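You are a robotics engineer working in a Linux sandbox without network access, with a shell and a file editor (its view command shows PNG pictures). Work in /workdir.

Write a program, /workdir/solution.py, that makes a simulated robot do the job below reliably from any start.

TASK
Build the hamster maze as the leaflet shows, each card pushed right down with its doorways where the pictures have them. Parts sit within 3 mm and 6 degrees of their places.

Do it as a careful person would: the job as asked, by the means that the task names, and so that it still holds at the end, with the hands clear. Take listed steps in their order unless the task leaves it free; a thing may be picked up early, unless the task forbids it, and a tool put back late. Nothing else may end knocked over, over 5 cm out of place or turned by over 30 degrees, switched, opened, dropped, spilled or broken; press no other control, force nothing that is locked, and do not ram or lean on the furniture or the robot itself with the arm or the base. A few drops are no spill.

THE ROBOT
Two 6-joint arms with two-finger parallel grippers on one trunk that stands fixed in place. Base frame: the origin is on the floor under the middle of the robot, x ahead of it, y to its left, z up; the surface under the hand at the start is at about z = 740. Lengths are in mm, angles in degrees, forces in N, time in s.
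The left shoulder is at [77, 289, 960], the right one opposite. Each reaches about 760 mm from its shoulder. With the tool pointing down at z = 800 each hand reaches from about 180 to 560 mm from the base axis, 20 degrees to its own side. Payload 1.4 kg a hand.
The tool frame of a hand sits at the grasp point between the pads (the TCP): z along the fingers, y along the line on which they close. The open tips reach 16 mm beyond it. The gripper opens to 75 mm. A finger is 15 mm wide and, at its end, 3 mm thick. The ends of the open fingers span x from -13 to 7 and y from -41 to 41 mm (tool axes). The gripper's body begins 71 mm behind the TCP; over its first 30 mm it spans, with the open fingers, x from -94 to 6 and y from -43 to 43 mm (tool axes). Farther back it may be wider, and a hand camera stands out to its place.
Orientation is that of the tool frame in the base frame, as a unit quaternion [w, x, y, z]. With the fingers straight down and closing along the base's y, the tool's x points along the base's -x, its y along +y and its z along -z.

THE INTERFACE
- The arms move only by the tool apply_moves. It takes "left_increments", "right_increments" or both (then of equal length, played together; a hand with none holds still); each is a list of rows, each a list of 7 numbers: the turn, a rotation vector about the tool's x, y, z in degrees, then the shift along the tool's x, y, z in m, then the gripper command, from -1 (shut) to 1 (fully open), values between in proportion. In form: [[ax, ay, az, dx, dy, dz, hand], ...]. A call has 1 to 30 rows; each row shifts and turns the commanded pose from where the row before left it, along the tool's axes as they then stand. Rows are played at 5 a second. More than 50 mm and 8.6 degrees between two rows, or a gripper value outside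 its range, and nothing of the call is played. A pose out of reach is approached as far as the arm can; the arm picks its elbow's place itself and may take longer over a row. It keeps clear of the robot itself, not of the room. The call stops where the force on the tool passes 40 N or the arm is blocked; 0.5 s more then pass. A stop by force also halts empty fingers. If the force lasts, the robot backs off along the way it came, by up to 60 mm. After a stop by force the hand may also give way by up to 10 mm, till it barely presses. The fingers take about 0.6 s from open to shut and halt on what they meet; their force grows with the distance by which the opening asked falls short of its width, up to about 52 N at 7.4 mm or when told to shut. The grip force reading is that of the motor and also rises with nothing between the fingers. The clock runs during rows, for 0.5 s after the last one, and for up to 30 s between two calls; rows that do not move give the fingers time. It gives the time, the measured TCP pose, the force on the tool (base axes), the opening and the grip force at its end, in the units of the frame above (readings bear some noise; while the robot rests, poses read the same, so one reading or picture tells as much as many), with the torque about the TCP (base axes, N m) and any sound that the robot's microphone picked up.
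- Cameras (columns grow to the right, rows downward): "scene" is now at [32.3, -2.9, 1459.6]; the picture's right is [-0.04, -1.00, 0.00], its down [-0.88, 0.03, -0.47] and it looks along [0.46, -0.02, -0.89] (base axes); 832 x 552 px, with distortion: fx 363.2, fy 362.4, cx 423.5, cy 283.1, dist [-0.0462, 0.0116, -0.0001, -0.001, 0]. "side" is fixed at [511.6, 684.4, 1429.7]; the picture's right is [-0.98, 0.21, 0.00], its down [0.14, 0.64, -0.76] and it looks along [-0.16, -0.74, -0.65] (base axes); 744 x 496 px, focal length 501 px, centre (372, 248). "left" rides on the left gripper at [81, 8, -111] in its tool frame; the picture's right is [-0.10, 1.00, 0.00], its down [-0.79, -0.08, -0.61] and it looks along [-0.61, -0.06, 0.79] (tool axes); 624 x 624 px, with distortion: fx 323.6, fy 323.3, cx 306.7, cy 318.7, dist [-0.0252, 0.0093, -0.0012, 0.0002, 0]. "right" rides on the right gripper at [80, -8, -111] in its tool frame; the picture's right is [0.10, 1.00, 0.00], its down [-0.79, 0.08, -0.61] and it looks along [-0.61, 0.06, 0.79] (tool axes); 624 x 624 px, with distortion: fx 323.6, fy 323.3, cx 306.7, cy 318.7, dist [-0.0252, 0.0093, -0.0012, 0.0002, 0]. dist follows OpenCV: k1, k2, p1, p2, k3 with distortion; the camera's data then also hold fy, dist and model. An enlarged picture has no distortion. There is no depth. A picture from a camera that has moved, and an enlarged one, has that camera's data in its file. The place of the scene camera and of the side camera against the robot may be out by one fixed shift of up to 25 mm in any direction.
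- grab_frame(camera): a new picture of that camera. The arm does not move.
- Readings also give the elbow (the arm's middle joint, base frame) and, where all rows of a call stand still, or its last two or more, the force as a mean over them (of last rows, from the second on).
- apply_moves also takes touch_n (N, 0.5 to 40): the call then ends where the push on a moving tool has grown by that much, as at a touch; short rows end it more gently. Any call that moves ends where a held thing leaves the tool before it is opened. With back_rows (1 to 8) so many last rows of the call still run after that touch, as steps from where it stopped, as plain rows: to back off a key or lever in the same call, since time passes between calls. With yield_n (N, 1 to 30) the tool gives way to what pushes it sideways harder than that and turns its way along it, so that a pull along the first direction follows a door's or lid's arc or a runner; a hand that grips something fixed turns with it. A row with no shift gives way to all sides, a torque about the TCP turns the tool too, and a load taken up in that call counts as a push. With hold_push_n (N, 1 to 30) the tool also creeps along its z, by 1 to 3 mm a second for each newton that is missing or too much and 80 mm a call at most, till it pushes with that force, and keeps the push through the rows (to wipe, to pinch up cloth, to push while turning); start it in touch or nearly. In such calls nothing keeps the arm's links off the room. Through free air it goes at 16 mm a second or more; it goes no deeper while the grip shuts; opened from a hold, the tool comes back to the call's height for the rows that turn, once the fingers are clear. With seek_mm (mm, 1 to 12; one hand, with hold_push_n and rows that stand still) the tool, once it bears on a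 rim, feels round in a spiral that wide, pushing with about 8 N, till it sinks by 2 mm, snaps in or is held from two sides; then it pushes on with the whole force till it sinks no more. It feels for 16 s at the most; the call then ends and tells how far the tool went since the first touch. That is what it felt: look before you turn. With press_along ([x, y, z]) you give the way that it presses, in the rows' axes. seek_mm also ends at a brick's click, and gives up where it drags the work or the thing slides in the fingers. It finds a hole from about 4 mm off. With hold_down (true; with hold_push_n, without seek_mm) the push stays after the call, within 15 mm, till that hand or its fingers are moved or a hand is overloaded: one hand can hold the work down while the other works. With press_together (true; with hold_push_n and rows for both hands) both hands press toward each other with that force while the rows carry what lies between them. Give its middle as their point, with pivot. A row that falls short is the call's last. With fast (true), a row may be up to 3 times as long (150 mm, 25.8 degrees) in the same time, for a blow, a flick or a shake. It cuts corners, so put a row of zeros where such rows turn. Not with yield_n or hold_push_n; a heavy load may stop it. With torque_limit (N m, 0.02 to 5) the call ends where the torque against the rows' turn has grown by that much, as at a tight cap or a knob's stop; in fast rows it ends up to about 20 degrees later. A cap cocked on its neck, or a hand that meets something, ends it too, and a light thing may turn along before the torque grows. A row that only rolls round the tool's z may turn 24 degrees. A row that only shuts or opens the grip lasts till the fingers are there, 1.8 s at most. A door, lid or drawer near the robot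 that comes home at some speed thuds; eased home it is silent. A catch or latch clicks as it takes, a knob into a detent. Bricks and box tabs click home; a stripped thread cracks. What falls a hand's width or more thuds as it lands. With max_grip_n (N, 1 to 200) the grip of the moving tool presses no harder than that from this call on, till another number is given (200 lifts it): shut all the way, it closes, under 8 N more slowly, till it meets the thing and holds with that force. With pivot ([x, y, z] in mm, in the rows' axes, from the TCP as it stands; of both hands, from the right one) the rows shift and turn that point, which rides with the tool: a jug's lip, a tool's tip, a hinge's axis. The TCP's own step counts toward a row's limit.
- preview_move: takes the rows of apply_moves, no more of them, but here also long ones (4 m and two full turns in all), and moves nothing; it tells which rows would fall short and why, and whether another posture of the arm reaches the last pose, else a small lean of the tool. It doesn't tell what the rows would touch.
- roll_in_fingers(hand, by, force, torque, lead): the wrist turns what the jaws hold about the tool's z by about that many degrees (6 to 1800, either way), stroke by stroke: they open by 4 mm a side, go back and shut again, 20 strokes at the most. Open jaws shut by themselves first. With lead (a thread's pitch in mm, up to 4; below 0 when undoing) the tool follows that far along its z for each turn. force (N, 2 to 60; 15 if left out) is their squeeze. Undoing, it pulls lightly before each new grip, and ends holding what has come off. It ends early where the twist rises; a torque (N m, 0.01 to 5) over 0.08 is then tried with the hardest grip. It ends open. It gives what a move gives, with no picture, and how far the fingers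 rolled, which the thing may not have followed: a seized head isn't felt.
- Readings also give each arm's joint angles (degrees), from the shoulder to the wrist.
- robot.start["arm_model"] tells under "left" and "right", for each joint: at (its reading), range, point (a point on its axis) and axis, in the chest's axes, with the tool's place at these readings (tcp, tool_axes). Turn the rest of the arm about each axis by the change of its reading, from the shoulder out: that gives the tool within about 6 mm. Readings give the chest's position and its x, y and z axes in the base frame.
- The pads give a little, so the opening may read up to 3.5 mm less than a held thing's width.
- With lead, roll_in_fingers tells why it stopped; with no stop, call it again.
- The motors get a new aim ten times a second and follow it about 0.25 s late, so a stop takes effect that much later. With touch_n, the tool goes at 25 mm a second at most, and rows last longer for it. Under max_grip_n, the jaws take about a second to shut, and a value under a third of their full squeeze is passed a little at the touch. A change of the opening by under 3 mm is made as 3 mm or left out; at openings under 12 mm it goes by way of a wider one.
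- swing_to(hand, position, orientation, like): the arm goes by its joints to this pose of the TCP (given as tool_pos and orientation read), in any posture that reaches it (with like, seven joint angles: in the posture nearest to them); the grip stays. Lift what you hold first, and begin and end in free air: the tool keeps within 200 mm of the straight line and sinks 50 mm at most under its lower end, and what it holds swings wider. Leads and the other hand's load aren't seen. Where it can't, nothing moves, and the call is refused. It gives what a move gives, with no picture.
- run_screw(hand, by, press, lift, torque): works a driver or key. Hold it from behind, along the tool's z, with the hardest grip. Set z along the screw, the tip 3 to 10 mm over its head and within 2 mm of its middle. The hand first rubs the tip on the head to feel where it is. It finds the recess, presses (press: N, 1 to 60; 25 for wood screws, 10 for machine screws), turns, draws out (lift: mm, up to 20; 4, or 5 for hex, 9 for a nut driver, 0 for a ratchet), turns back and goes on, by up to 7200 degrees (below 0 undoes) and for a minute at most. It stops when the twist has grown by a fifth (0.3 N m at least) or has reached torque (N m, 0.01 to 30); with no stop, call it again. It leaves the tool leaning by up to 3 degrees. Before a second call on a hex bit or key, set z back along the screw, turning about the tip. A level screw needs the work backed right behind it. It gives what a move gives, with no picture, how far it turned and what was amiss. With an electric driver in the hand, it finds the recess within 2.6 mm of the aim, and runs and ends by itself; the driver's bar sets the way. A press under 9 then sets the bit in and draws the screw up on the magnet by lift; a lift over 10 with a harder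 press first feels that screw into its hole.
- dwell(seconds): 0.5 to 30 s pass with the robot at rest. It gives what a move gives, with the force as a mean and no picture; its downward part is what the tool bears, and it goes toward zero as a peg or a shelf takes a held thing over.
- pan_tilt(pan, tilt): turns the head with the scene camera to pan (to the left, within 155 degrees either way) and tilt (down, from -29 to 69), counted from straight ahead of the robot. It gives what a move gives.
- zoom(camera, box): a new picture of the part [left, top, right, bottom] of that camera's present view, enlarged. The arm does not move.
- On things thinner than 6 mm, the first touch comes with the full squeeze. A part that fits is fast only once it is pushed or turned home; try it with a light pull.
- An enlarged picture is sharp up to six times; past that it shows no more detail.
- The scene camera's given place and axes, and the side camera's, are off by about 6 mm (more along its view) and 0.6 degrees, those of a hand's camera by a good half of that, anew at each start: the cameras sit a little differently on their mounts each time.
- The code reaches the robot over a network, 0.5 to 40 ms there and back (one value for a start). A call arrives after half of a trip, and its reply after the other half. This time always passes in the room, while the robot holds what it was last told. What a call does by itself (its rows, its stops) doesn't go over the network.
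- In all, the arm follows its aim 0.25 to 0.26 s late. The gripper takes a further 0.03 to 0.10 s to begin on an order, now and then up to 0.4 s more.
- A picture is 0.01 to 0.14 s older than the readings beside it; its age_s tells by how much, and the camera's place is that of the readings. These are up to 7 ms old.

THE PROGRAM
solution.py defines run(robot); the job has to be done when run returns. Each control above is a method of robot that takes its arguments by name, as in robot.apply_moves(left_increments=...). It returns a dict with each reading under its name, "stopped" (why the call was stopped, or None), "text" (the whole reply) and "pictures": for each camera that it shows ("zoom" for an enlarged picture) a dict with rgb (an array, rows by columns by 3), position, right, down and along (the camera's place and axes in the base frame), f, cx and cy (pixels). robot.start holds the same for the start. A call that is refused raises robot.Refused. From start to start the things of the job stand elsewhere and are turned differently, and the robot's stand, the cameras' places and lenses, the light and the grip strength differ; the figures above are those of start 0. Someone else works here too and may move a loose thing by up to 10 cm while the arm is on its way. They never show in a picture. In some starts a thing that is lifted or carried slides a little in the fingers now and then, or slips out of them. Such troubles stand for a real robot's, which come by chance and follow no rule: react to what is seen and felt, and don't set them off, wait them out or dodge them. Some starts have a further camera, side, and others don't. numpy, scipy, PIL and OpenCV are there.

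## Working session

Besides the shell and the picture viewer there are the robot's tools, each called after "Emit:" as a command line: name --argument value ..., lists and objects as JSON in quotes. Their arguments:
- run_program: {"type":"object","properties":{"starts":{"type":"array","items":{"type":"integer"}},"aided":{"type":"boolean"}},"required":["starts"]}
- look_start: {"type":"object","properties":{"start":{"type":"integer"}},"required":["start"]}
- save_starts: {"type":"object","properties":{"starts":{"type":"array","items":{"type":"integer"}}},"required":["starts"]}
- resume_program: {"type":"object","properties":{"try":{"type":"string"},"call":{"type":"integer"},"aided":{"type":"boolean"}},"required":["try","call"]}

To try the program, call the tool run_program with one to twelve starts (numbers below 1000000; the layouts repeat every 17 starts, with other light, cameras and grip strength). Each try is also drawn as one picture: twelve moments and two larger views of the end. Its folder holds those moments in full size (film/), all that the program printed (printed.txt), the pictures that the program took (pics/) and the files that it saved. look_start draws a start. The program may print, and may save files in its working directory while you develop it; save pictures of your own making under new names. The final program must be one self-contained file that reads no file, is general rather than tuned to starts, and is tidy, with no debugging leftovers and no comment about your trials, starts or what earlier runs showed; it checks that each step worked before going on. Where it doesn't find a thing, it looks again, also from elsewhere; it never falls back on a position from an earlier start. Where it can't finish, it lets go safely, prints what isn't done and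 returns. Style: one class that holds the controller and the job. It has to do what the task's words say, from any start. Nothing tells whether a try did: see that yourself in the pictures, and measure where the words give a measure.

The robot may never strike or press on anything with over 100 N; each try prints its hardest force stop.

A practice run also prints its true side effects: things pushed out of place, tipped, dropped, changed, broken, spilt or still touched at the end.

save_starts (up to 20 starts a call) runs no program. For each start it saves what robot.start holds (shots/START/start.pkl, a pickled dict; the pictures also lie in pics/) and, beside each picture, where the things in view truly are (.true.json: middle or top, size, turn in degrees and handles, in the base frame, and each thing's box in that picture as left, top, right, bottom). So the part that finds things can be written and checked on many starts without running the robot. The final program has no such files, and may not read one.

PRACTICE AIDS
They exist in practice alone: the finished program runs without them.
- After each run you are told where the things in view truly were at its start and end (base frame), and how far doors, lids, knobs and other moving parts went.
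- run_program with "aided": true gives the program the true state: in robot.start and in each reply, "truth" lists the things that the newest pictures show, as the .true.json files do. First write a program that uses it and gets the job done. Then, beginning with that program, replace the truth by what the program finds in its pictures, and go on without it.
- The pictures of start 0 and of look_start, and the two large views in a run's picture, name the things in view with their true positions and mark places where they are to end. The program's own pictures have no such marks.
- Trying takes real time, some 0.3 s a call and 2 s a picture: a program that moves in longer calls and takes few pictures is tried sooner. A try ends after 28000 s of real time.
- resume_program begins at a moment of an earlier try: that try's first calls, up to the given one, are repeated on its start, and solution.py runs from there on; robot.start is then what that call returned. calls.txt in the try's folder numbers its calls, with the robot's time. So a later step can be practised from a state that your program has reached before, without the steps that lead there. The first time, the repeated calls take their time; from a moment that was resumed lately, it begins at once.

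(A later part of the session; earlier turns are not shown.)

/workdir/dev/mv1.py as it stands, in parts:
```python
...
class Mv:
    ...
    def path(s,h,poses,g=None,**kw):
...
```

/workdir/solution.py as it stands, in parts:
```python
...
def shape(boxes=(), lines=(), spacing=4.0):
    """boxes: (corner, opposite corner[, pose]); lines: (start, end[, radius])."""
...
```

Emit:
run_program --starts '[234,235,236,237,238,239,240,241,242,243,244,245]'

```text
start 234: the program ran to its end; ended at 1148 s after 769 calls; force stops 0; side effects: none; picture: runs/048_start234/film.png
truly, at the start (base frame, mm): striped hurdle middle [275.0, 299.0, 766.0], turned -56.0 degrees; striped hurdle middle [369.0, 470.0, 749.0], turned -35.0 degrees; purple treat cup middle [406.0, 421.0, 768.0], turned -103.0 degrees; blue maze card middle [438.0, 250.0, 785.0], turned 0.0 degrees; yellow maze card middle [438.0, 312.0, 785.0], turned 0.0 degrees; pink maze card middle [458.0, -172.0, 785.0], turned 0.0 degrees; white maze card middle [458.0, -224.0, 785.0], turned 0.0 degrees; orange maze card middle [458.0, -120.0, 785.0], turned 0.0 degrees; green start gate middle [498.0, -285.0, 795.0], turned -90.0 degrees; red goal gate middle [423.0, -285.0, 795.0], turned -90.0 degrees; black maze flag middle [523.0, 387.0, 814.0], turned -90.0 degrees
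truly, at the end (base frame, mm): striped hurdle middle [423.0, -32.0, 772.0], turned -91.0 degrees; striped hurdle middle [424.0, 154.0, 772.0], turned 90.0 degrees; purple treat cup middle [484.0, -32.0, 774.0], turned -108.0 degrees; blue maze card middle [393.0, 60.0, 791.0], turned -90.0 degrees; yellow maze card middle [455.0, 60.0, 791.0], turned -90.0 degrees; pink maze card middle [423.0, 122.0, 791.0], turned 0.0 degrees; white maze card middle [423.0, 60.0, 791.0], turned 0.0 degrees; orange maze card middle [424.0, -1.0, 791.0], turned 0.0 degrees; green start gate middle [325.0, 153.0, 801.0], turned -90.0 degrees; red goal gate middle [522.0, -33.0, 801.0], turned -90.0 degrees; black maze flag middle [529.0, 11.0, 820.0], turned -88.0 degrees
The maze is built.

start 235: the program ran to its end; ended at 1182 s after 751 calls; force stops 0; side effects: none; picture: runs/048_start235/film.png
truly, at the start (base frame, mm): striped hurdle middle [358.0, 427.0, 766.0], turned -61.0 degrees; striped hurdle middle [289.0, 284.0, 766.0], turned -112.0 degrees; purple treat cup middle [482.0, 519.0, 751.0], turned -179.0 degrees; blue maze card middle [438.0, 300.0, 785.0], turned 0.0 degrees; yellow maze card middle [438.0, 362.0, 785.0], turned 0.0 degrees; pink maze card middle [458.0, -122.0, 785.0], turned 0.0 degrees; white maze card middle [458.0, -174.0, 785.0], turned 0.0 degrees; orange maze card middle [458.0, -70.0, 785.0], turned 0.0 degrees; green start gate middle [498.0, -235.0, 795.0], turned -90.0 degrees; red goal gate middle [423.0, -235.0, 795.0], turned -90.0 degrees; black maze flag middle [523.0, 437.0, 814.0], turned -90.0 degrees; maze base middle [423.0, 110.0, 788.0], turned -90.0 degrees; hamster maze kit board middle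 [423.0, 110.0, 758.0], turned -90.0 degrees
truly, at the end (base frame, mm): striped hurdle middle [423.0, 18.0, 772.0], turned -90.0 degrees; striped hurdle middle [424.0, 203.0, 772.0], turned -90.0 degrees; purple treat cup middle [485.0, 18.0, 774.0], turned -160.0 degrees; blue maze card middle [393.0, 110.0, 791.0], turned -90.0 degrees; yellow maze card middle [455.0, 110.0, 791.0], turned -90.0 degrees; pink maze card middle [423.0, 172.0, 791.0], turned 0.0 degrees; white maze card middle [424.0, 110.0, 791.0], turned 0.0 degrees; orange maze card middle [424.0, 48.0, 791.0], turned 0.0 degrees; green start gate middle [325.0, 203.0, 801.0], turned -90.0 degrees; red goal gate middle [521.0, 17.0, 801.0], turned -90.0 degrees; black maze flag middle [528.0, 60.0, 820.0], turned -90.0 degrees
The maze is built.

start 236: the program ran to its end; ended at 1283 s after 851 calls; force stops 0; side effects: none; picture: runs/048_start236/film.png
truly, at the start (base frame, mm): striped hurdle middle [491.0, 527.0, 766.0], turned -106.0 degrees; striped hurdle middle [345.0, 540.0, 766.0], turned -5.0 degrees; purple treat cup middle [346.0, 470.0, 768.0], turned -33.0 degrees; blue maze card middle [438.0, 350.0, 785.0], turned 0.0 degrees; yellow maze card middle [438.0, 412.0, 785.0], turned 0.0 degrees; pink maze card middle [458.0, -72.0, 785.0], turned 0.0 degrees; white maze card middle [458.0, -124.0, 785.0], turned 0.0 degrees; orange maze card middle [458.0, -20.0, 785.0], turned 0.0 degrees; green start gate middle [498.0, -185.0, 795.0], turned -90.0 degrees; red goal gate middle [423.0, -185.0, 795.0], turned -90.0 degrees; black maze flag middle [523.0, 487.0, 814.0], turned -90.0 degrees
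truly, at the end (base frame, mm): striped hurdle middle [423.0, 253.0, 772.0], turned 91.0 degrees; striped hurdle middle [423.0, 67.0, 772.0], turned -89.0 degrees; purple treat cup middle [486.0, 67.0, 774.0], turned -82.0 degrees; blue maze card middle [392.0, 160.0, 791.0], turned -90.0 degrees; yellow maze card middle [454.0, 160.0, 791.0], turned -90.0 degrees; pink maze card middle [423.0, 222.0, 791.0], turned 0.0 degrees; white maze card middle [423.0, 160.0, 791.0], turned 0.0 degrees; orange maze card middle [423.0, 98.0, 791.0], turned 0.0 degrees; green start gate middle [325.0, 253.0, 801.0], turned -90.0 degrees; red goal gate middle [521.0, 67.0, 801.0], turned -90.0 degrees; black maze flag middle [527.0, 110.0, 820.0], turned -91.0 degrees; maze base middle [423.0, 160.0, 788.0], turned -90.0 degrees
Trying anew, as the purple cup is not where it was
The maze is built.

start 237: the program ran to its end; ended at 1035 s after 706 calls; force stops 0; side effects: none; picture: runs/048_start237/film.png
truly, at the start (base frame, mm): striped hurdle middle [413.0, 516.0, 766.0], turned 137.0 degrees; striped hurdle middle [471.0, 317.0, 766.0], turned -171.0 degrees; purple treat cup middle [270.0, 570.0, 751.0], turned -45.0 degrees; blue maze card middle [438.0, 350.0, 785.0], turned 0.0 degrees; yellow maze card middle [438.0, 412.0, 785.0], turned 0.0 degrees; pink maze card middle [458.0, -72.0, 785.0], turned 0.0 degrees; white maze card middle [458.0, -124.0, 785.0], turned 0.0 degrees; orange maze card middle [458.0, -20.0, 785.0], turned 0.0 degrees; green start gate middle [498.0, -185.0, 795.0], turned -90.0 degrees; red goal gate middle [423.0, -185.0, 795.0], turned -90.0 degrees; black maze flag middle [523.0, 487.0, 814.0],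 turned -90.0 degrees; maze base middle [423.0, 160.0, 788.0], turned -90.0 degrees; hamster maze kit board middle [423.0, 160.0, 758.0], turned -90.0 degrees
truly, at the end (base frame, mm): striped hurdle middle [422.0, 67.0, 772.0], turned 89.0 degrees; striped hurdle middle [424.0, 253.0, 772.0], turned 90.0 degrees; purple treat cup middle [486.0, 66.0, 774.0], turned -89.0 degrees; blue maze card middle [392.0, 160.0, 791.0], turned -90.0 degrees; yellow maze card middle [454.0, 160.0, 791.0], turned -90.0 degrees; pink maze card middle [423.0, 222.0, 791.0], turned 0.0 degrees; white maze card middle [423.0, 160.0, 791.0], turned 0.0 degrees; orange maze card middle [422.0, 98.0, 791.0], turned 0.0 degrees; green start gate middle [324.0, 254.0, 801.0], turned -90.0 degrees; red goal gate middle [522.0, 66.0, 801.0], turned -90.0 degrees; black maze flag middle [528.0, 111.0, 820.0], turned -90.0 degrees; mini soy flask middle [801.0, 365.0, 1435.0], turned -90.0 degrees
The maze is built.

start 238: the program ran to its end; ended at 1488 s after 919 calls; force stops 0; side effects: none; picture: runs/048_start238/film.png
truly, at the start (base frame, mm): striped hurdle middle [537.0, 96.0, 746.0], turned 92.0 degrees; striped hurdle middle [277.0, 370.0, 749.0], turned 44.0 degrees; purple treat cup middle [517.0, 13.0, 768.0], turned -5.0 degrees; blue maze card middle [388.0, 150.0, 785.0], turned 0.0 degrees; yellow maze card middle [388.0, 212.0, 785.0], turned 0.0 degrees; pink maze card middle [408.0, -272.0, 785.0], turned 0.0 degrees; white maze card middle [408.0, -324.0, 785.0], turned 0.0 degrees; orange maze card middle [408.0, -220.0, 785.0], turned 0.0 degrees; green start gate middle [448.0, -385.0, 795.0], turned -90.0 degrees; red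 goal gate middle [373.0, -385.0, 795.0], turned -90.0 degrees; black maze flag middle [473.0, 287.0, 814.0], turned -90.0 degrees; maze base middle [373.0, -40.0, 788.0], turned -90.0 degrees; hamster maze kit board middle [373.0, -40.0, 758.0], turned -90.0 degrees; hamster maze leaflet middle [672.0, 28.0, 873.0], turned -86.0 degrees
truly, at the end (base frame, mm): striped hurdle middle [373.0, 54.0, 772.0], turned -90.0 degrees; striped hurdle middle [373.0, -132.0, 772.0], turned 90.0 degrees; purple treat cup middle [434.0, -133.0, 774.0], turned -140.0 degrees; blue maze card middle [342.0, -40.0, 791.0], turned -90.0 degrees; yellow maze card middle [404.0, -40.0, 791.0], turned -90.0 degrees; pink maze card middle [373.0, 23.0, 791.0], turned 0.0 degrees; white maze card middle [373.0, -39.0, 791.0], turned 0.0 degrees; orange maze card middle [372.0, -102.0, 791.0], turned 0.0 degrees; green start gate middle [274.0, 53.0, 801.0], turned -90.0 degrees; red goal gate middle [472.0, -133.0, 801.0], turned -90.0 degrees; black maze flag middle [478.0, -89.0, 820.0], turned -88.0 degrees
The maze is built.

start 239: the program ran to its end; ended at 1158 s after 765 calls; force stops 0; side effects: none; picture: runs/048_start239/film.png
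truly, at the start (base frame, mm): striped hurdle middle [361.0, 447.0, 766.0], turned -127.0 degrees; striped hurdle middle [499.0, 442.0, 766.0], turned 37.0 degrees; purple treat cup middle [424.0, 406.0, 768.0], turned 125.0 degrees; blue maze card middle [388.0, 250.0, 785.0], turned 0.0 degrees; yellow maze card middle [388.0, 312.0, 785.0], turned 0.0 degrees; pink maze card middle [408.0, -172.0, 785.0], turned 0.0 degrees; white maze card middle [408.0, -224.0, 785.0], turned 0.0 degrees; orange maze card middle [408.0, -120.0, 785.0], turned 0.0 degrees; green start gate middle [448.0, -285.0, 795.0], turned -90.0 degrees; red goal gate middle [373.0, -285.0, 795.0], turned -90.0 degrees; black maze flag middle [473.0, 386.0, 814.0], turned -90.0 degrees; maze base middle [373.0, 60.0, 788.0], turned -90.0 degrees; hamster maze kit board middle [373.0, 60.0, 758.0], turned -90.0 degrees
truly, at the end (base frame, mm): striped hurdle middle [373.0, -33.0, 772.0], turned 90.0 degrees; striped hurdle middle [374.0, 152.0, 772.0], turned -90.0 degrees; purple treat cup middle [437.0, -34.0, 774.0], turned 104.0 degrees; blue maze card middle [342.0, 60.0, 791.0], turned -90.0 degrees; yellow maze card middle [404.0, 60.0, 791.0], turned -90.0 degrees; pink maze card middle [373.0, 122.0, 791.0], turned 0.0 degrees; white maze card middle [373.0, 60.0, 791.0], turned 0.0 degrees; orange maze card middle [374.0, -2.0, 791.0], turned 0.0 degrees; green start gate middle [275.0, 153.0, 801.0], turned -90.0 degrees; red goal gate middle [472.0, -33.0, 801.0], turned -90.0 degrees; black maze flag middle [479.0, 11.0, 820.0], turned -89.0 degrees
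The maze is built.

start 240: the program ran to its end; ended at 1308 s after 824 calls; force stops 0; side effects: none; picture: runs/048_start240/film.png
truly, at the start (base frame, mm): striped hurdle middle [315.0, 241.0, 762.0], turned 17.0 degrees; striped hurdle middle [541.0, 393.0, 766.0], turned -129.0 degrees; purple treat cup middle [481.0, 395.0, 768.0], turned 69.0 degrees; blue maze card middle [488.0, 200.0, 785.0], turned 0.0 degrees; yellow maze card middle [488.0, 262.0, 785.0], turned 0.0 degrees; pink maze card middle [508.0, -222.0, 785.0], turned 0.0 degrees; white maze card middle [508.0, -274.0, 785.0], turned 0.0 degrees; orange maze card middle [508.0, -170.0, 785.0], turned 0.0 degrees; green start gate middle [548.0, -335.0, 795.0], turned -90.0 degrees; red goal gate middle [473.0, -335.0, 795.0], turned -90.0 degrees; black maze flag middle [573.0, 337.0, 814.0], turned -90.0 degrees
truly, at the end (base frame, mm): striped hurdle middle [473.0, -82.0, 772.0], turned -90.0 degrees; striped hurdle middle [473.0, 104.0, 772.0], turned -90.0 degrees; purple treat cup middle [534.0, -82.0, 774.0], turned 47.0 degrees; blue maze card middle [441.0, 10.0, 791.0], turned -90.0 degrees; yellow maze card middle [503.0, 10.0, 791.0], turned -90.0 degrees; pink maze card middle [473.0, 72.0, 791.0], turned 0.0 degrees; white maze card middle [472.0, 10.0, 791.0], turned 0.0 degrees; orange maze card middle [472.0, -52.0, 791.0], turned 0.0 degrees; green start gate middle [374.0, 104.0, 801.0], turned -90.0 degrees; red goal gate middle [571.0, -83.0, 801.0], turned -90.0 degrees; black maze flag middle [578.0, -39.0, 820.0], turned -89.0 degrees
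The maze is built.

start 241: the program ran to its end; ended at 1265 s after 816 calls; force stops 0; side effects: none; picture: runs/048_start241/film.png
truly, at the start (base frame, mm): striped hurdle middle [283.0, 306.0, 766.0], turned -61.0 degrees; striped hurdle middle [413.0, 229.0, 766.0], turned -27.0 degrees; purple treat cup middle [374.0, 418.0, 751.0], turned 50.0 degrees; blue maze card middle [438.0, 200.0, 785.0], turned 0.0 degrees; yellow maze card middle [438.0, 262.0, 785.0], turned 0.0 degrees; pink maze card middle [458.0, -222.0, 785.0], turned 0.0 degrees; white maze card middle [458.0, -274.0, 785.0], turned 0.0 degrees; orange maze card middle [458.0, -170.0, 785.0], turned 0.0 degrees; green start gate middle [498.0, -335.0, 795.0], turned -90.0 degrees; red goal gate middle [423.0, -335.0, 795.0], turned -90.0 degrees; black maze flag middle [523.0, 337.0, 814.0], turned -90.0 degrees
truly, at the end (base frame, mm): striped hurdle middle [422.0, 104.0, 772.0], turned 90.0 degrees; striped hurdle middle [423.0, -83.0, 772.0], turned 90.0 degrees; purple treat cup middle [484.0, -82.0, 774.0], turned -174.0 degrees; blue maze card middle [392.0, 11.0, 791.0], turned -90.0 degrees; yellow maze card middle [454.0, 11.0, 791.0], turned -90.0 degrees; pink maze card middle [423.0, 72.0, 791.0], turned 0.0 degrees; white maze card middle [423.0, 11.0, 791.0], turned 0.0 degrees; orange maze card middle [423.0, -51.0, 791.0], turned 0.0 degrees; green start gate middle [325.0, 103.0, 801.0], turned -90.0 degrees; red goal gate middle [522.0, -82.0, 801.0], turned -90.0 degrees; black maze flag middle [528.0, -40.0, 820.0], turned -89.0 degrees
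The maze is built.

start 242: the program ran to its end; ended at 1132 s after 765 calls; force stops 0; side effects: none; picture: runs/048_start242/film.png
truly, at the start (base frame, mm): striped hurdle middle [275.0, 342.0, 766.0], turned 81.0 degrees; striped hurdle middle [416.0, 337.0, 766.0], turned -152.0 degrees; purple treat cup middle [372.0, 273.0, 768.0], turned 89.0 degrees; blue maze card middle [388.0, 150.0, 785.0], turned 0.0 degrees; yellow maze card middle [388.0, 212.0, 785.0], turned 0.0 degrees; pink maze card middle [408.0, -272.0, 785.0], turned 0.0 degrees; white maze card middle [408.0, -324.0, 785.0], turned 0.0 degrees; orange maze card middle [408.0, -220.0, 785.0], turned 0.0 degrees; green start gate middle [448.0, -385.0, 795.0], turned -90.0 degrees; red goal gate middle [373.0, -385.0, 795.0], turned -90.0 degrees; black maze flag middle [473.0, 286.0, 814.0], turned -90.0 degrees; maze base middle [373.0, -40.0, 788.0], turned -90.0 degrees; hamster maze kit board middle [373.0, -40.0, 758.0], turned -90.0 degrees; hamster maze leaflet middle [655.0, 40.0, 873.0], turned -93.0 degrees
truly, at the end (base frame, mm): striped hurdle middle [373.0, -132.0, 772.0], turned -89.0 degrees; striped hurdle middle [373.0, 53.0, 772.0], turned 91.0 degrees; purple treat cup middle [434.0, -132.0, 774.0], turned 103.0 degrees; blue maze card middle [342.0, -40.0, 791.0], turned -90.0 degrees; yellow maze card middle [404.0, -40.0, 791.0], turned -90.0 degrees; pink maze card middle [373.0, 23.0, 791.0], turned 0.0 degrees; white maze card middle [373.0, -39.0, 791.0], turned 0.0 degrees; orange maze card middle [374.0, -101.0, 791.0], turned 0.0 degrees; green start gate middle [274.0, 53.0, 801.0], turned -90.0 degrees; red goal gate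 middle [472.0, -132.0, 801.0], turned -90.0 degrees; black maze flag middle [479.0, -88.0, 820.0], turned -88.0 degrees
The maze is built.

start 243: the program ran to its end; ended at 1355 s after 863 calls; force stops 0; side effects: none; picture: runs/048_start243/film.png
truly, at the start (base frame, mm): striped hurdle middle [635.0, 414.0, 746.0], turned 89.0 degrees; striped hurdle middle [426.0, 378.0, 766.0], turned -172.0 degrees; purple treat cup middle [561.0, 470.0, 751.0], turned -175.0 degrees; blue maze card middle [488.0, 250.0, 785.0], turned 0.0 degrees; yellow maze card middle [488.0, 312.0, 785.0], turned 0.0 degrees; pink maze card middle [508.0, -172.0, 785.0], turned 0.0 degrees; white maze card middle [508.0, -224.0, 785.0], turned 0.0 degrees; orange maze card middle [508.0, -120.0, 785.0], turned 0.0 degrees; green start gate middle [548.0, -285.0, 795.0], turned -90.0 degrees; red goal gate middle [473.0, -285.0, 795.0], turned -90.0 degrees; black maze flag middle [573.0, 387.0, 814.0], turned -90.0 degrees
truly, at the end (base frame, mm): striped hurdle middle [473.0, 153.0, 772.0], turned -90.0 degrees; striped hurdle middle [473.0, -33.0, 772.0], turned 90.0 degrees; purple treat cup middle [537.0, -33.0, 774.0], turned -171.0 degrees; blue maze card middle [442.0, 60.0, 791.0], turned -90.0 degrees; yellow maze card middle [504.0, 60.0, 791.0], turned -90.0 degrees; pink maze card middle [473.0, 122.0, 791.0], turned 0.0 degrees; white maze card middle [473.0, 60.0, 791.0], turned 0.0 degrees; orange maze card middle [473.0, -2.0, 791.0], turned 0.0 degrees; green start gate middle [375.0, 153.0, 801.0], turned -90.0 degrees; red goal gate middle [572.0, -33.0, 801.0], turned -90.0 degrees; black maze flag middle [578.0, 11.0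, 820.0], turned -90.0 degrees
The maze is built.

start 244: the program ran to its end; ended at 1247 s after 848 calls; force stops 0; side effects: none; picture: runs/048_start244/film.png
truly, at the start (base frame, mm): striped hurdle middle [455.0, 425.0, 766.0], turned -56.0 degrees; striped hurdle middle [492.0, 491.0, 766.0], turned 157.0 degrees; purple treat cup middle [300.0, 469.0, 755.0], turned 88.0 degrees; blue maze card middle [488.0, 300.0, 785.0], turned 0.0 degrees; yellow maze card middle [488.0, 362.0, 785.0], turned 0.0 degrees; pink maze card middle [508.0, -122.0, 785.0], turned 0.0 degrees; white maze card middle [508.0, -174.0, 785.0], turned 0.0 degrees; orange maze card middle [508.0, -70.0, 785.0], turned 0.0 degrees; green start gate middle [548.0, -235.0, 795.0], turned -90.0 degrees; red goal gate middle [473.0, -235.0, 795.0], turned -90.0 degrees; black maze flag middle [573.0, 437.0, 814.0], turned -90.0 degrees; maze base middle [473.0, 110.0, 788.0], turned -90.0 degrees; hamster maze kit board middle [473.0, 110.0, 758.0], turned -90.0 degrees
truly, at the end (base frame, mm): striped hurdle middle [473.0, 17.0, 772.0], turned -90.0 degrees; striped hurdle middle [473.0, 203.0, 772.0], turned 89.0 degrees; purple treat cup middle [536.0, 15.0, 774.0], turned -146.0 degrees; blue maze card middle [443.0, 109.0, 791.0], turned -90.0 degrees; yellow maze card middle [505.0, 109.0, 791.0], turned -90.0 degrees; pink maze card middle [474.0, 171.0, 791.0], turned 0.0 degrees; white maze card middle [474.0, 110.0, 791.0], turned 0.0 degrees; orange maze card middle [474.0, 47.0, 791.0], turned 0.0 degrees; green start gate middle [375.0, 202.0, 801.0], turned -90.0 degrees; red goal gate middle [572.0, 16.0, 801.0], turned -90.0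 degrees; black maze flag middle [579.0, 59.0, 820.0], turned -90.0 degrees
The maze is built.

start 245: the program ran to its end; ended at 1479 s after 926 calls; force stops 0; side effects: none; picture: runs/048_start245/film.png
truly, at the start (base frame, mm): striped hurdle middle [331.0, 346.0, 766.0], turned -107.0 degrees; striped hurdle middle [259.0, 38.0, 746.0], turned 104.0 degrees; purple treat cup middle [456.0, 429.0, 755.0], turned -5.0 degrees; blue maze card middle [438.0, 200.0, 785.0], turned 0.0 degrees; yellow maze card middle [438.0, 262.0, 785.0], turned 0.0 degrees; pink maze card middle [458.0, -222.0, 785.0], turned 0.0 degrees; white maze card middle [458.0, -274.0, 785.0], turned 0.0 degrees; orange maze card middle [458.0, -170.0, 785.0], turned 0.0 degrees; green start gate middle [498.0, -335.0, 795.0], turned -90.0 degrees; red goal gate middle [423.0, -335.0, 795.0], turned -90.0 degrees; black maze flag middle [523.0, 337.0, 814.0], turned -90.0 degrees; maze base middle [423.0, 10.0, 788.0], turned -90.0 degrees; hamster maze kit board middle [423.0, 10.0, 758.0], turned -90.0 degrees
truly, at the end (base frame, mm): striped hurdle middle [422.0, 104.0, 772.0], turned 90.0 degrees; striped hurdle middle [423.0, -83.0, 772.0], turned 90.0 degrees; purple treat cup middle [486.0, -83.0, 774.0], turned -165.0 degrees; blue maze card middle [392.0, 10.0, 791.0], turned -90.0 degrees; yellow maze card middle [454.0, 10.0, 791.0], turned -90.0 degrees; pink maze card middle [423.0, 72.0, 791.0], turned 0.0 degrees; white maze card middle [423.0, 10.0, 791.0], turned 0.0 degrees; orange maze card middle [423.0, -52.0, 791.0], turned 0.0 degrees; green start gate middle [324.0, 103.0, 801.0], turned -90.0 degrees; red goal gate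 middle [522.0, -82.0, 801.0], turned -90.0 degrees; black maze flag middle [529.0, -38.0, 820.0], turned -86.0 degrees
The maze is built.
```

```bash
cd /workdir; md5sum solution.py; python3 - <<'E'
import cv2,numpy as np,glob,os
d='runs/048_start236/pics/'
fs=sorted(glob.glob(d+'*.png'),key=lambda f:int(os.path.basename(f).split('_')[0]))
fs=[f for f in fs if 'zoom' in f][:12]
ims=[]
for f in fs:
    im=cv2.imread(f); h,w=im.shape[:2]
    s=330/max(h,w); im=cv2.resize(im,None,fx=s,fy=s,interpolation=cv2.INTER_AREA)
    c=np.zeros((330,330,3),np.uint8); c[:im.shape[0],:im.shape[1]]=im
    cv2.putText(c,os.path.basename(f),(5,20),0,0.6,(0,255,255),2); ims.append(c)
cv2.imwrite('/tmp/g236.png',np.vstack([np.hstack(ims[i:i+4]) for i in range(0,12,4)]))
E
```

```text
f2b9a669b8785f4a85526525229f7029  solution.py
```

View /tmp/g236.png

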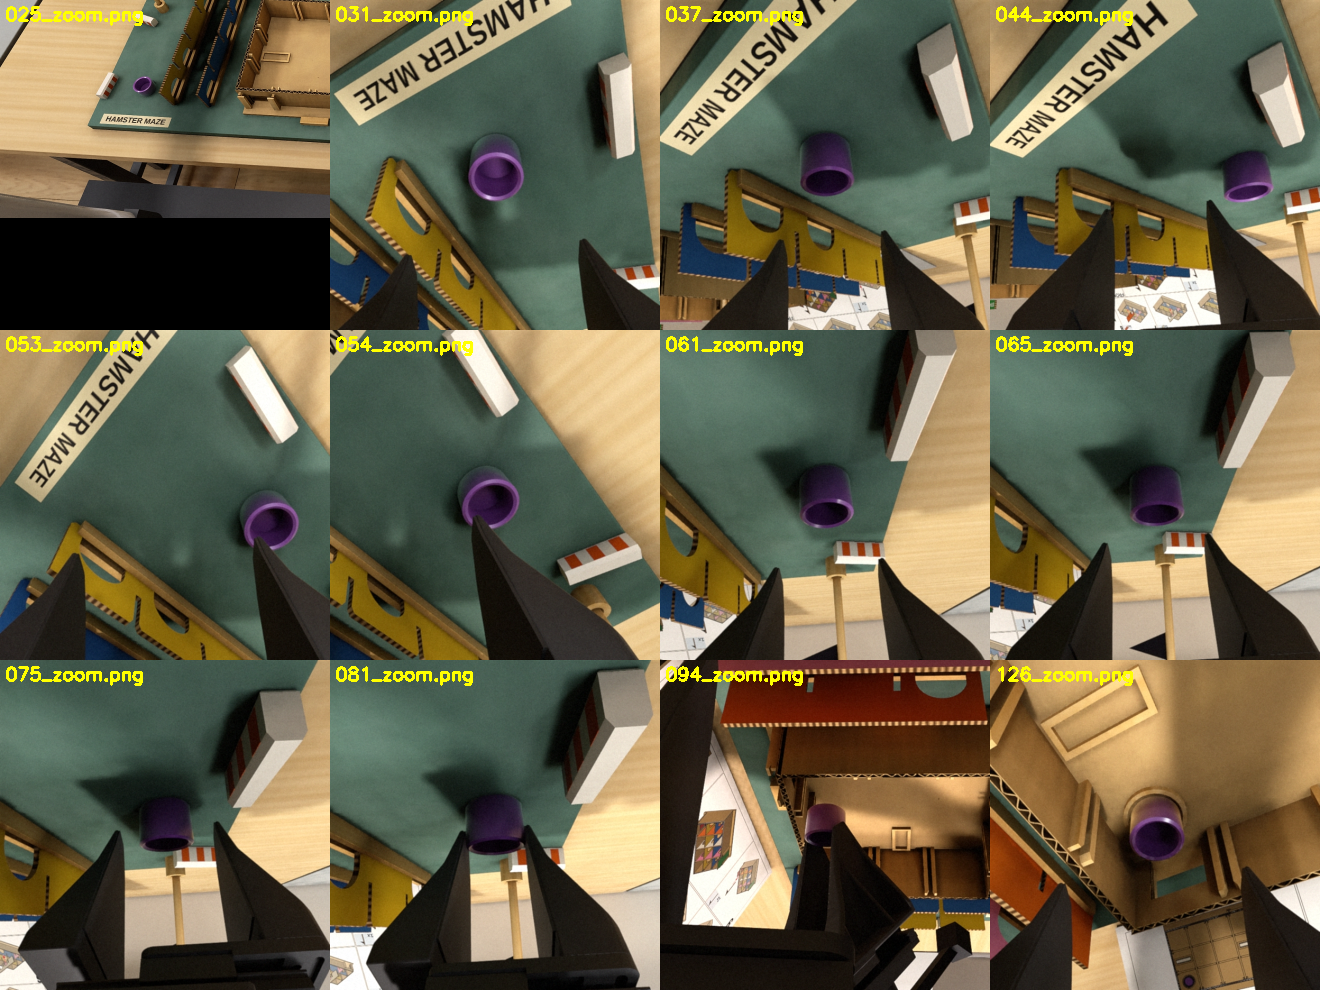

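Emit:
run_program --starts '[246,247,248,249,250,251,252,253,254,255,256,257]'

```text
start 246: the program ran to its end; ended at 1475 s after 894 calls; force stops 0; side effects: none; picture: runs/049_start246/film.png
truly, at the start (base frame, mm): striped hurdle middle [391.0, 406.0, 766.0], turned -110.0 degrees; striped hurdle middle [205.0, 143.0, 746.0], turned 64.0 degrees; purple treat cup middle [206.0, 304.0, 755.0], turned -91.0 degrees; blue maze card middle [388.0, 250.0, 785.0], turned 0.0 degrees; yellow maze card middle [388.0, 312.0, 785.0], turned 0.0 degrees; pink maze card middle [408.0, -172.0, 785.0], turned 0.0 degrees; white maze card middle [408.0, -224.0, 785.0], turned 0.0 degrees; orange maze card middle [408.0, -120.0, 785.0], turned 0.0 degrees; green start gate middle [448.0, -285.0, 795.0], turned -90.0 degrees; red goal gate middle [373.0, -285.0, 795.0], turned -90.0 degrees; black maze flag middle [473.0, 387.0, 814.0], turned -90.0 degrees; maze base middle [373.0, 60.0, 788.0], turned -90.0 degrees; hamster maze kit board middle [373.0, 60.0, 758.0], turned -90.0 degrees
truly, at the end (base frame, mm): striped hurdle middle [373.0, 154.0, 772.0], turned 90.0 degrees; striped hurdle middle [373.0, -33.0, 772.0], turned 90.0 degrees; purple treat cup middle [435.0, -33.0, 774.0], turned -15.0 degrees; blue maze card middle [343.0, 60.0, 791.0], turned -90.0 degrees; yellow maze card middle [405.0, 60.0, 791.0], turned -90.0 degrees; pink maze card middle [373.0, 123.0, 791.0], turned 0.0 degrees; white maze card middle [373.0, 61.0, 791.0], turned 0.0 degrees; orange maze card middle [374.0, -2.0, 791.0], turned 0.0 degrees; green start gate middle [275.0, 154.0, 801.0], turned -90.0 degrees; red goal gate middle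 [471.0, -33.0, 801.0], turned -90.0 degrees; black maze flag middle [478.0, 11.0, 820.0], turned -90.0 degrees
The maze is built.

start 247: the program ran to its end; ended at 457 s after 232 calls; force stops 0; side effects: maze board is still touched; picture: runs/049_start247/film.png
truly, at the start (base frame, mm): striped hurdle middle [461.0, 237.0, 766.0], turned 175.0 degrees; striped hurdle middle [646.0, 127.0, 766.0], turned 180.0 degrees; purple treat cup middle [495.0, 374.0, 751.0], turned 180.0 degrees; blue maze card middle [538.0, 150.0, 785.0], turned 0.0 degrees; yellow maze card middle [538.0, 212.0, 785.0], turned 0.0 degrees; pink maze card middle [558.0, -272.0, 785.0], turned 0.0 degrees; white maze card middle [558.0, -324.0, 785.0], turned 0.0 degrees; orange maze card middle [558.0, -220.0, 785.0], turned 0.0 degrees; green start gate middle [598.0, -385.0, 795.0], turned -90.0 degrees; red goal gate middle [523.0, -385.0, 795.0], turned -90.0 degrees; black maze flag middle [623.0, 287.0, 814.0], turned -90.0 degrees
truly, at the end (base frame, mm): striped hurdle middle [523.0, -133.0, 772.0], turned 90.0 degrees; striped hurdle middle [568.0, 131.0, 766.0], turned -180.0 degrees; purple treat cup middle [584.0, -132.0, 774.0], turned -160.0 degrees; blue maze card middle [538.0, 152.0, 785.0], turned 0.0 degrees; yellow maze card middle [538.0, 212.0, 785.0], turned 0.0 degrees; pink maze card middle [558.0, -272.0, 785.0], turned 0.0 degrees; white maze card middle [558.0, -324.0, 785.0], turned 0.0 degrees; orange maze card middle [558.0, -220.0, 785.0], turned 0.0 degrees; green start gate middle [598.0, -385.0, 795.0], turned -90.0 degrees; red goal gate middle [523.0, -385.0, 795.0], turned -90.0 degrees; black maze flag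 middle [623.0, 287.0, 814.0], turned -90.0 degrees; maze base middle [523.0, -40.0, 788.0], turned -90.0 degrees; hamster maze kit board middle [523.0, -40.0, 758.0], turned -90.0 degrees; hamster maze leaflet middle [814.0, -53.0, 873.0], turned -91.0 degrees
Trying anew, as there is no free way for the left hand
Trying anew, as there is no free way for the left hand
Trying anew, as there is no free way for the left hand
Stopped, as the left hurdle has slipped out of the fingers
The left hand is not clear, as the left hurdle has slipped out of the fingers
Not in place: left hurdle, blue card, yellow card, pink card, white card, orange card, green gate, red gate, flag

start 248: the program ran to its end; ended at 1376 s after 884 calls; force stops 0; side effects: none; picture: runs/049_start248/film.png
truly, at the start (base frame, mm): striped hurdle middle [491.0, 527.0, 749.0], turned -158.0 degrees; striped hurdle middle [226.0, 480.0, 766.0], turned 140.0 degrees; purple treat cup middle [208.0, 423.0, 751.0], turned 103.0 degrees; blue maze card middle [388.0, 300.0, 785.0], turned 0.0 degrees; yellow maze card middle [388.0, 362.0, 785.0], turned 0.0 degrees; pink maze card middle [408.0, -122.0, 785.0], turned 0.0 degrees; white maze card middle [408.0, -174.0, 785.0], turned 0.0 degrees; orange maze card middle [408.0, -70.0, 785.0], turned 0.0 degrees; green start gate middle [448.0, -235.0, 795.0], turned -90.0 degrees; red goal gate middle [373.0, -235.0, 795.0], turned -90.0 degrees; black maze flag middle [473.0, 436.0, 814.0], turned -90.0 degrees; maze base middle [373.0, 110.0, 788.0], turned -90.0 degrees; hamster maze kit board middle [373.0, 110.0, 758.0], turned -90.0 degrees
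truly, at the end (base frame, mm): striped hurdle middle [373.0, 203.0, 772.0], turned -89.0 degrees; striped hurdle middle [373.0, 18.0, 772.0], turned 91.0 degrees; purple treat cup middle [434.0, 17.0, 774.0], turned -31.0 degrees; blue maze card middle [342.0, 110.0, 791.0], turned -90.0 degrees; yellow maze card middle [404.0, 110.0, 791.0], turned -90.0 degrees; pink maze card middle [373.0, 172.0, 791.0], turned 0.0 degrees; white maze card middle [373.0, 110.0, 791.0], turned 0.0 degrees; orange maze card middle [373.0, 48.0, 791.0], turned 0.0 degrees; green start gate middle [275.0, 203.0, 801.0], turned -90.0 degrees; red goal gate middle [472.0, 17.0, 801.0], turned -90.0 degrees; black maze flag middle [478.0, 61.0, 820.0], turned -91.0 degrees
The maze is built.

start 249: the program ran to its end; ended at 1341 s after 935 calls; force stops 0; side effects: none; picture: runs/049_start249/film.png
truly, at the start (base frame, mm): striped hurdle middle [390.0, 333.0, 766.0], turned 47.0 degrees; striped hurdle middle [338.0, 326.0, 766.0], turned 120.0 degrees; purple treat cup middle [298.0, 57.0, 755.0], turned 86.0 degrees; blue maze card middle [488.0, 150.0, 785.0], turned 0.0 degrees; yellow maze card middle [488.0, 212.0, 785.0], turned 0.0 degrees; pink maze card middle [508.0, -272.0, 785.0], turned 0.0 degrees; white maze card middle [508.0, -324.0, 785.0], turned 0.0 degrees; orange maze card middle [508.0, -220.0, 785.0], turned 0.0 degrees; green start gate middle [548.0, -385.0, 795.0], turned -90.0 degrees; red goal gate middle [473.0, -385.0, 795.0], turned -90.0 degrees; black maze flag middle [573.0, 287.0, 814.0], turned -90.0 degrees
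truly, at the end (base frame, mm): striped hurdle middle [473.0, 54.0, 772.0], turned -90.0 degrees; striped hurdle middle [473.0, -132.0, 772.0], turned 91.0 degrees; purple treat cup middle [536.0, -132.0, 774.0], turned -96.0 degrees; blue maze card middle [442.0, -40.0, 791.0], turned -90.0 degrees; yellow maze card middle [504.0, -40.0, 791.0], turned -90.0 degrees; pink maze card middle [474.0, 22.0, 791.0], turned 0.0 degrees; white maze card middle [474.0, -40.0, 791.0], turned 0.0 degrees; orange maze card middle [473.0, -102.0, 791.0], turned 0.0 degrees; green start gate middle [375.0, 54.0, 801.0], turned -90.0 degrees; red goal gate middle [571.0, -132.0, 801.0], turned -90.0 degrees; black maze flag middle [578.0, -89.0, 820.0], turned -90.0 degrees
The maze is built.

start 250: the program ran to its end; ended at 1223 s after 791 calls; force stops 0; side effects: none; picture: runs/049_start250/film.png
truly, at the start (base frame, mm): striped hurdle middle [225.0, 449.0, 766.0], turned 103.0 degrees; striped hurdle middle [377.0, 564.0, 746.0], turned 9.0 degrees; purple treat cup middle [236.0, 567.0, 755.0], turned 2.0 degrees; blue maze card middle [388.0, 350.0, 785.0], turned 0.0 degrees; yellow maze card middle [388.0, 412.0, 785.0], turned 0.0 degrees; pink maze card middle [408.0, -72.0, 785.0], turned 0.0 degrees; white maze card middle [408.0, -124.0, 785.0], turned 0.0 degrees; orange maze card middle [408.0, -20.0, 785.0], turned 0.0 degrees; green start gate middle [448.0, -185.0, 795.0], turned -90.0 degrees; red goal gate middle [373.0, -185.0, 795.0], turned -90.0 degrees; black maze flag middle [473.0, 487.0, 814.0], turned -90.0 degrees; maze base middle [373.0, 160.0, 788.0], turned -90.0 degrees; hamster maze kit board middle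 [373.0, 160.0, 758.0], turned -90.0 degrees; hamster maze leaflet middle [666.0, 169.0, 873.0], turned -84.0 degrees
truly, at the end (base frame, mm): striped hurdle middle [373.0, 253.0, 772.0], turned -90.0 degrees; striped hurdle middle [373.0, 67.0, 772.0], turned 91.0 degrees; purple treat cup middle [436.0, 67.0, 774.0], turned -68.0 degrees; blue maze card middle [342.0, 160.0, 791.0], turned -90.0 degrees; yellow maze card middle [404.0, 160.0, 791.0], turned -90.0 degrees; pink maze card middle [373.0, 222.0, 791.0], turned 0.0 degrees; white maze card middle [373.0, 160.0, 791.0], turned 0.0 degrees; orange maze card middle [374.0, 98.0, 791.0], turned 0.0 degrees; green start gate middle [275.0, 253.0, 801.0], turned -90.0 degrees; red goal gate middle [471.0, 67.0, 801.0], turned -90.0 degrees; black maze flag middle [478.0, 111.0, 820.0], turned -91.0 degrees
The maze is built.

start 251: the program ran to its end; ended at 1073 s after 751 calls; force stops 0; side effects: none; picture: runs/049_start251/film.png
truly, at the start (base frame, mm): striped hurdle middle [275.0, 299.0, 766.0], turned -56.0 degrees; striped hurdle middle [369.0, 470.0, 749.0], turned -35.0 degrees; purple treat cup middle [406.0, 421.0, 768.0], turned -103.0 degrees; blue maze card middle [438.0, 250.0, 785.0], turned 0.0 degrees; yellow maze card middle [438.0, 312.0, 785.0], turned 0.0 degrees; pink maze card middle [458.0, -172.0, 785.0], turned 0.0 degrees; white maze card middle [458.0, -224.0, 785.0], turned 0.0 degrees; orange maze card middle [458.0, -120.0, 785.0], turned 0.0 degrees; green start gate middle [498.0, -285.0, 795.0], turned -90.0 degrees; red goal gate middle [423.0, -285.0, 795.0], turned -90.0 degrees; black maze flag middle [523.0, 386.0,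 814.0], turned -90.0 degrees; maze base middle [423.0, 60.0, 788.0], turned -90.0 degrees; hamster maze kit board middle [423.0, 60.0, 758.0], turned -90.0 degrees
truly, at the end (base frame, mm): striped hurdle middle [423.0, -33.0, 772.0], turned -90.0 degrees; striped hurdle middle [424.0, 153.0, 772.0], turned 91.0 degrees; purple treat cup middle [486.0, -34.0, 774.0], turned -105.0 degrees; blue maze card middle [392.0, 60.0, 791.0], turned -90.0 degrees; yellow maze card middle [454.0, 60.0, 791.0], turned -90.0 degrees; pink maze card middle [423.0, 122.0, 791.0], turned 0.0 degrees; white maze card middle [423.0, 60.0, 791.0], turned 0.0 degrees; orange maze card middle [423.0, -2.0, 791.0], turned 0.0 degrees; green start gate middle [325.0, 153.0, 801.0], turned -90.0 degrees; red goal gate middle [522.0, -34.0, 801.0], turned -90.0 degrees; black maze flag middle [528.0, 11.0, 820.0], turned -90.0 degrees
The maze is built.

start 252: the program ran to its end; ended at 1103 s after 759 calls; force stops 0; side effects: none; picture: runs/049_start252/film.png
truly, at the start (base frame, mm): striped hurdle middle [358.0, 427.0, 766.0], turned -61.0 degrees; striped hurdle middle [289.0, 284.0, 766.0], turned -112.0 degrees; purple treat cup middle [482.0, 519.0, 751.0], turned -179.0 degrees; blue maze card middle [438.0, 300.0, 785.0], turned 0.0 degrees; yellow maze card middle [438.0, 362.0, 785.0], turned 0.0 degrees; pink maze card middle [458.0, -122.0, 785.0], turned 0.0 degrees; white maze card middle [458.0, -174.0, 785.0], turned 0.0 degrees; orange maze card middle [458.0, -70.0, 785.0], turned 0.0 degrees; green start gate middle [498.0, -235.0, 795.0], turned -90.0 degrees; red goal gate middle [423.0, -235.0, 795.0], turned -90.0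 degrees; black maze flag middle [523.0, 437.0, 814.0], turned -90.0 degrees; maze base middle [423.0, 110.0, 788.0], turned -90.0 degrees; hamster maze kit board middle [423.0, 110.0, 758.0], turned -90.0 degrees
truly, at the end (base frame, mm): striped hurdle middle [423.0, 17.0, 772.0], turned -90.0 degrees; striped hurdle middle [423.0, 204.0, 772.0], turned -90.0 degrees; purple treat cup middle [484.0, 17.0, 774.0], turned -161.0 degrees; blue maze card middle [393.0, 110.0, 791.0], turned -90.0 degrees; yellow maze card middle [455.0, 110.0, 791.0], turned -90.0 degrees; pink maze card middle [423.0, 172.0, 791.0], turned 0.0 degrees; white maze card middle [424.0, 110.0, 791.0], turned 0.0 degrees; orange maze card middle [424.0, 48.0, 791.0], turned 0.0 degrees; green start gate middle [325.0, 203.0, 801.0], turned -90.0 degrees; red goal gate middle [522.0, 17.0, 801.0], turned -90.0 degrees; black maze flag middle [529.0, 61.0, 820.0], turned -89.0 degrees
The maze is built.

start 253: the program ran to its end; ended at 1139 s after 784 calls; force stops 0; side effects: none; picture: runs/049_start253/film.png
truly, at the start (base frame, mm): striped hurdle middle [491.0, 527.0, 766.0], turned -106.0 degrees; striped hurdle middle [345.0, 540.0, 766.0], turned -5.0 degrees; purple treat cup middle [346.0, 470.0, 768.0], turned -33.0 degrees; blue maze card middle [438.0, 350.0, 785.0], turned 0.0 degrees; yellow maze card middle [438.0, 412.0, 785.0], turned 0.0 degrees; pink maze card middle [458.0, -72.0, 785.0], turned 0.0 degrees; white maze card middle [458.0, -124.0, 785.0], turned 0.0 degrees; orange maze card middle [458.0, -20.0, 785.0], turned 0.0 degrees; green start gate middle [498.0, -185.0, 795.0], turned -90.0 degrees; red goal gate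 middle [423.0, -185.0, 795.0], turned -90.0 degrees; black maze flag middle [523.0, 487.0, 814.0], turned -90.0 degrees; maze base middle [423.0, 160.0, 788.0], turned -90.0 degrees; hamster maze kit board middle [423.0, 160.0, 758.0], turned -90.0 degrees
truly, at the end (base frame, mm): striped hurdle middle [422.0, 253.0, 772.0], turned 90.0 degrees; striped hurdle middle [422.0, 67.0, 772.0], turned -90.0 degrees; purple treat cup middle [486.0, 66.0, 774.0], turned -41.0 degrees; blue maze card middle [392.0, 160.0, 791.0], turned -90.0 degrees; yellow maze card middle [454.0, 160.0, 791.0], turned -90.0 degrees; pink maze card middle [423.0, 222.0, 791.0], turned 0.0 degrees; white maze card middle [423.0, 160.0, 791.0], turned 0.0 degrees; orange maze card middle [423.0, 98.0, 791.0], turned 0.0 degrees; green start gate middle [325.0, 253.0, 801.0], turned -90.0 degrees; red goal gate middle [521.0, 67.0, 801.0], turned -90.0 degrees; black maze flag middle [527.0, 111.0, 820.0], turned -91.0 degrees; mini soy flask middle [801.0, 365.0, 1435.0], turned -90.0 degrees; maze base middle [423.0, 160.0, 788.0], turned -90.0 degrees
The maze is built.

start 254: the program ran to its end; ended at 1023 s after 709 calls; force stops 0; side effects: none; picture: runs/049_start254/film.png
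truly, at the start (base frame, mm): striped hurdle middle [413.0, 516.0, 766.0], turned 137.0 degrees; striped hurdle middle [471.0, 317.0, 766.0], turned -171.0 degrees; purple treat cup middle [270.0, 570.0, 751.0], turned -45.0 degrees; blue maze card middle [438.0, 350.0, 785.0], turned 0.0 degrees; yellow maze card middle [438.0, 412.0, 785.0], turned 0.0 degrees; pink maze card middle [458.0, -72.0, 785.0], turned 0.0 degrees; white maze card middle [458.0, -124.0, 785.0], turned 0.0 degrees; orange maze card middle [458.0, -20.0, 785.0], turned 0.0 degrees; green start gate middle [498.0, -185.0, 795.0], turned -90.0 degrees; red goal gate middle [423.0, -185.0, 795.0], turned -90.0 degrees; black maze flag middle [523.0, 487.0, 814.0], turned -90.0 degrees; maze base middle [423.0, 160.0, 788.0], turned -90.0 degrees; hamster maze kit board middle [423.0, 160.0, 758.0], turned -90.0 degrees
truly, at the end (base frame, mm): striped hurdle middle [422.0, 68.0, 772.0], turned 90.0 degrees; striped hurdle middle [423.0, 253.0, 772.0], turned 90.0 degrees; purple treat cup middle [486.0, 67.0, 774.0], turned 140.0 degrees; blue maze card middle [392.0, 160.0, 791.0], turned -90.0 degrees; yellow maze card middle [454.0, 160.0, 791.0], turned -90.0 degrees; pink maze card middle [423.0, 222.0, 791.0], turned 0.0 degrees; white maze card middle [423.0, 160.0, 791.0], turned 0.0 degrees; orange maze card middle [423.0, 98.0, 791.0], turned 0.0 degrees; green start gate middle [325.0, 254.0, 801.0], turned -90.0 degrees; red goal gate middle [521.0, 67.0, 801.0], turned -90.0 degrees; black maze flag middle [528.0, 111.0, 820.0], turned -91.0 degrees; mini soy flask middle [801.0, 365.0, 1435.0], turned -90.0 degrees
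The maze is built.

start 255: the program ran to its end; ended at 1385 s after 876 calls; force stops 0; side effects: none; picture: runs/049_start255/film.png
truly, at the start (base frame, mm): striped hurdle middle [537.0, 96.0, 746.0], turned 92.0 degrees; striped hurdle middle [277.0, 370.0, 749.0], turned 44.0 degrees; purple treat cup middle [517.0, 13.0, 768.0], turned -5.0 degrees; blue maze card middle [388.0, 150.0, 785.0], turned 0.0 degrees; yellow maze card middle [388.0, 212.0, 785.0], turned 0.0 degrees; pink maze card middle [408.0, -272.0, 785.0], turned 0.0 degrees; white maze card middle [408.0, -324.0, 785.0], turned 0.0 degrees; orange maze card middle [408.0, -220.0, 785.0], turned 0.0 degrees; green start gate middle [448.0, -385.0, 795.0], turned -90.0 degrees; red goal gate middle [373.0, -385.0, 795.0], turned -90.0 degrees; black maze flag middle [473.0, 287.0, 814.0], turned -90.0 degrees; maze base middle [373.0, -40.0, 788.0], turned -90.0 degrees; hamster maze kit board middle [373.0, -40.0, 758.0], turned -90.0 degrees; hamster maze leaflet middle [672.0, 28.0, 873.0], turned -86.0 degrees
truly, at the end (base frame, mm): striped hurdle middle [374.0, 53.0, 772.0], turned -90.0 degrees; striped hurdle middle [373.0, -133.0, 772.0], turned 91.0 degrees; purple treat cup middle [435.0, -133.0, 774.0], turned -153.0 degrees; blue maze card middle [342.0, -40.0, 791.0], turned -90.0 degrees; yellow maze card middle [404.0, -40.0, 791.0], turned -90.0 degrees; pink maze card middle [373.0, 22.0, 791.0], turned 0.0 degrees; white maze card middle [373.0, -39.0, 791.0], turned 0.0 degrees; orange maze card middle [374.0, -101.0, 791.0], turned 0.0 degrees; green start gate middle [275.0, 53.0, 801.0], turned -90.0 degrees; red goal gate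 middle [472.0, -132.0, 801.0], turned -90.0 degrees; black maze flag middle [478.0, -89.0, 820.0], turned -91.0 degrees
The maze is built.

start 256: the program ran to its end; ended at 1889 s after 1128 calls; force stops 0; side effects: none; picture: runs/049_start256/film.png
truly, at the start (base frame, mm): striped hurdle middle [361.0, 447.0, 766.0], turned -127.0 degrees; striped hurdle middle [499.0, 442.0, 766.0], turned 37.0 degrees; purple treat cup middle [424.0, 406.0, 768.0], turned 125.0 degrees; blue maze card middle [388.0, 250.0, 785.0], turned 0.0 degrees; yellow maze card middle [388.0, 312.0, 785.0], turned 0.0 degrees; pink maze card middle [408.0, -172.0, 785.0], turned 0.0 degrees; white maze card middle [408.0, -224.0, 785.0], turned 0.0 degrees; orange maze card middle [408.0, -120.0, 785.0], turned 0.0 degrees; green start gate middle [448.0, -285.0, 795.0], turned -90.0 degrees; red goal gate middle [373.0, -285.0, 795.0], turned -90.0 degrees; black maze flag middle [473.0, 387.0, 814.0], turned -90.0 degrees; maze base middle [373.0, 60.0, 788.0], turned -90.0 degrees; hamster maze kit board middle [373.0, 60.0, 758.0], turned -90.0 degrees
truly, at the end (base frame, mm): striped hurdle middle [373.0, -32.0, 772.0], turned 90.0 degrees; striped hurdle middle [374.0, 154.0, 772.0], turned 89.0 degrees; purple treat cup middle [434.0, -32.0, 774.0], turned 104.0 degrees; blue maze card middle [342.0, 60.0, 791.0], turned -90.0 degrees; yellow maze card middle [404.0, 60.0, 791.0], turned -90.0 degrees; pink maze card middle [373.0, 122.0, 791.0], turned 0.0 degrees; white maze card middle [373.0, 61.0, 791.0], turned 0.0 degrees; orange maze card middle [373.0, -2.0, 791.0], turned 0.0 degrees; green start gate middle [275.0, 154.0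, 801.0], turned -90.0 degrees; red goal gate middle [471.0, -32.0, 801.0], turned -90.0 degrees; black maze flag middle [478.0, 11.0, 820.0], turned -90.0 degrees; mini soy flask middle [751.0, 265.0, 1435.0], turned -90.0 degrees
Trying anew, as the left hurdle has slipped out of the fingers
Trying anew, as the left hurdle has turned too far in the fingers
The maze is built.

start 257: the program ran to its end; ended at 1296 s after 822 calls; force stops 0; side effects: none; picture: runs/049_start257/film.png
truly, at the start (base frame, mm): striped hurdle middle [315.0, 241.0, 762.0], turned 17.0 degrees; striped hurdle middle [541.0, 393.0, 766.0], turned -129.0 degrees; purple treat cup middle [481.0, 395.0, 768.0], turned 69.0 degrees; blue maze card middle [488.0, 200.0, 785.0], turned 0.0 degrees; yellow maze card middle [488.0, 262.0, 785.0], turned 0.0 degrees; pink maze card middle [508.0, -222.0, 785.0], turned 0.0 degrees; white maze card middle [508.0, -274.0, 785.0], turned 0.0 degrees; orange maze card middle [508.0, -170.0, 785.0], turned 0.0 degrees; green start gate middle [548.0, -335.0, 795.0], turned -90.0 degrees; red goal gate middle [473.0, -335.0, 795.0], turned -90.0 degrees; black maze flag middle [573.0, 337.0, 814.0], turned -90.0 degrees
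truly, at the end (base frame, mm): striped hurdle middle [473.0, 103.0, 772.0], turned 90.0 degrees; striped hurdle middle [472.0, -83.0, 772.0], turned -90.0 degrees; purple treat cup middle [536.0, -84.0, 774.0], turned 45.0 degrees; blue maze card middle [441.0, 10.0, 791.0], turned -90.0 degrees; yellow maze card middle [503.0, 10.0, 791.0], turned -90.0 degrees; pink maze card middle [473.0, 72.0, 791.0], turned 0.0 degrees; white maze card middle [472.0, 10.0, 791.0], turned 0.0 degrees; orange maze card middle [473.0, -52.0, 791.0], turned 0.0 degrees; green start gate middle [374.0, 103.0, 801.0], turned -90.0 degrees; red goal gate middle [571.0, -83.0, 801.0], turned -90.0 degrees; black maze flag middle [578.0, -40.0, 820.0], turned -90.0 degrees
The maze is built.
```

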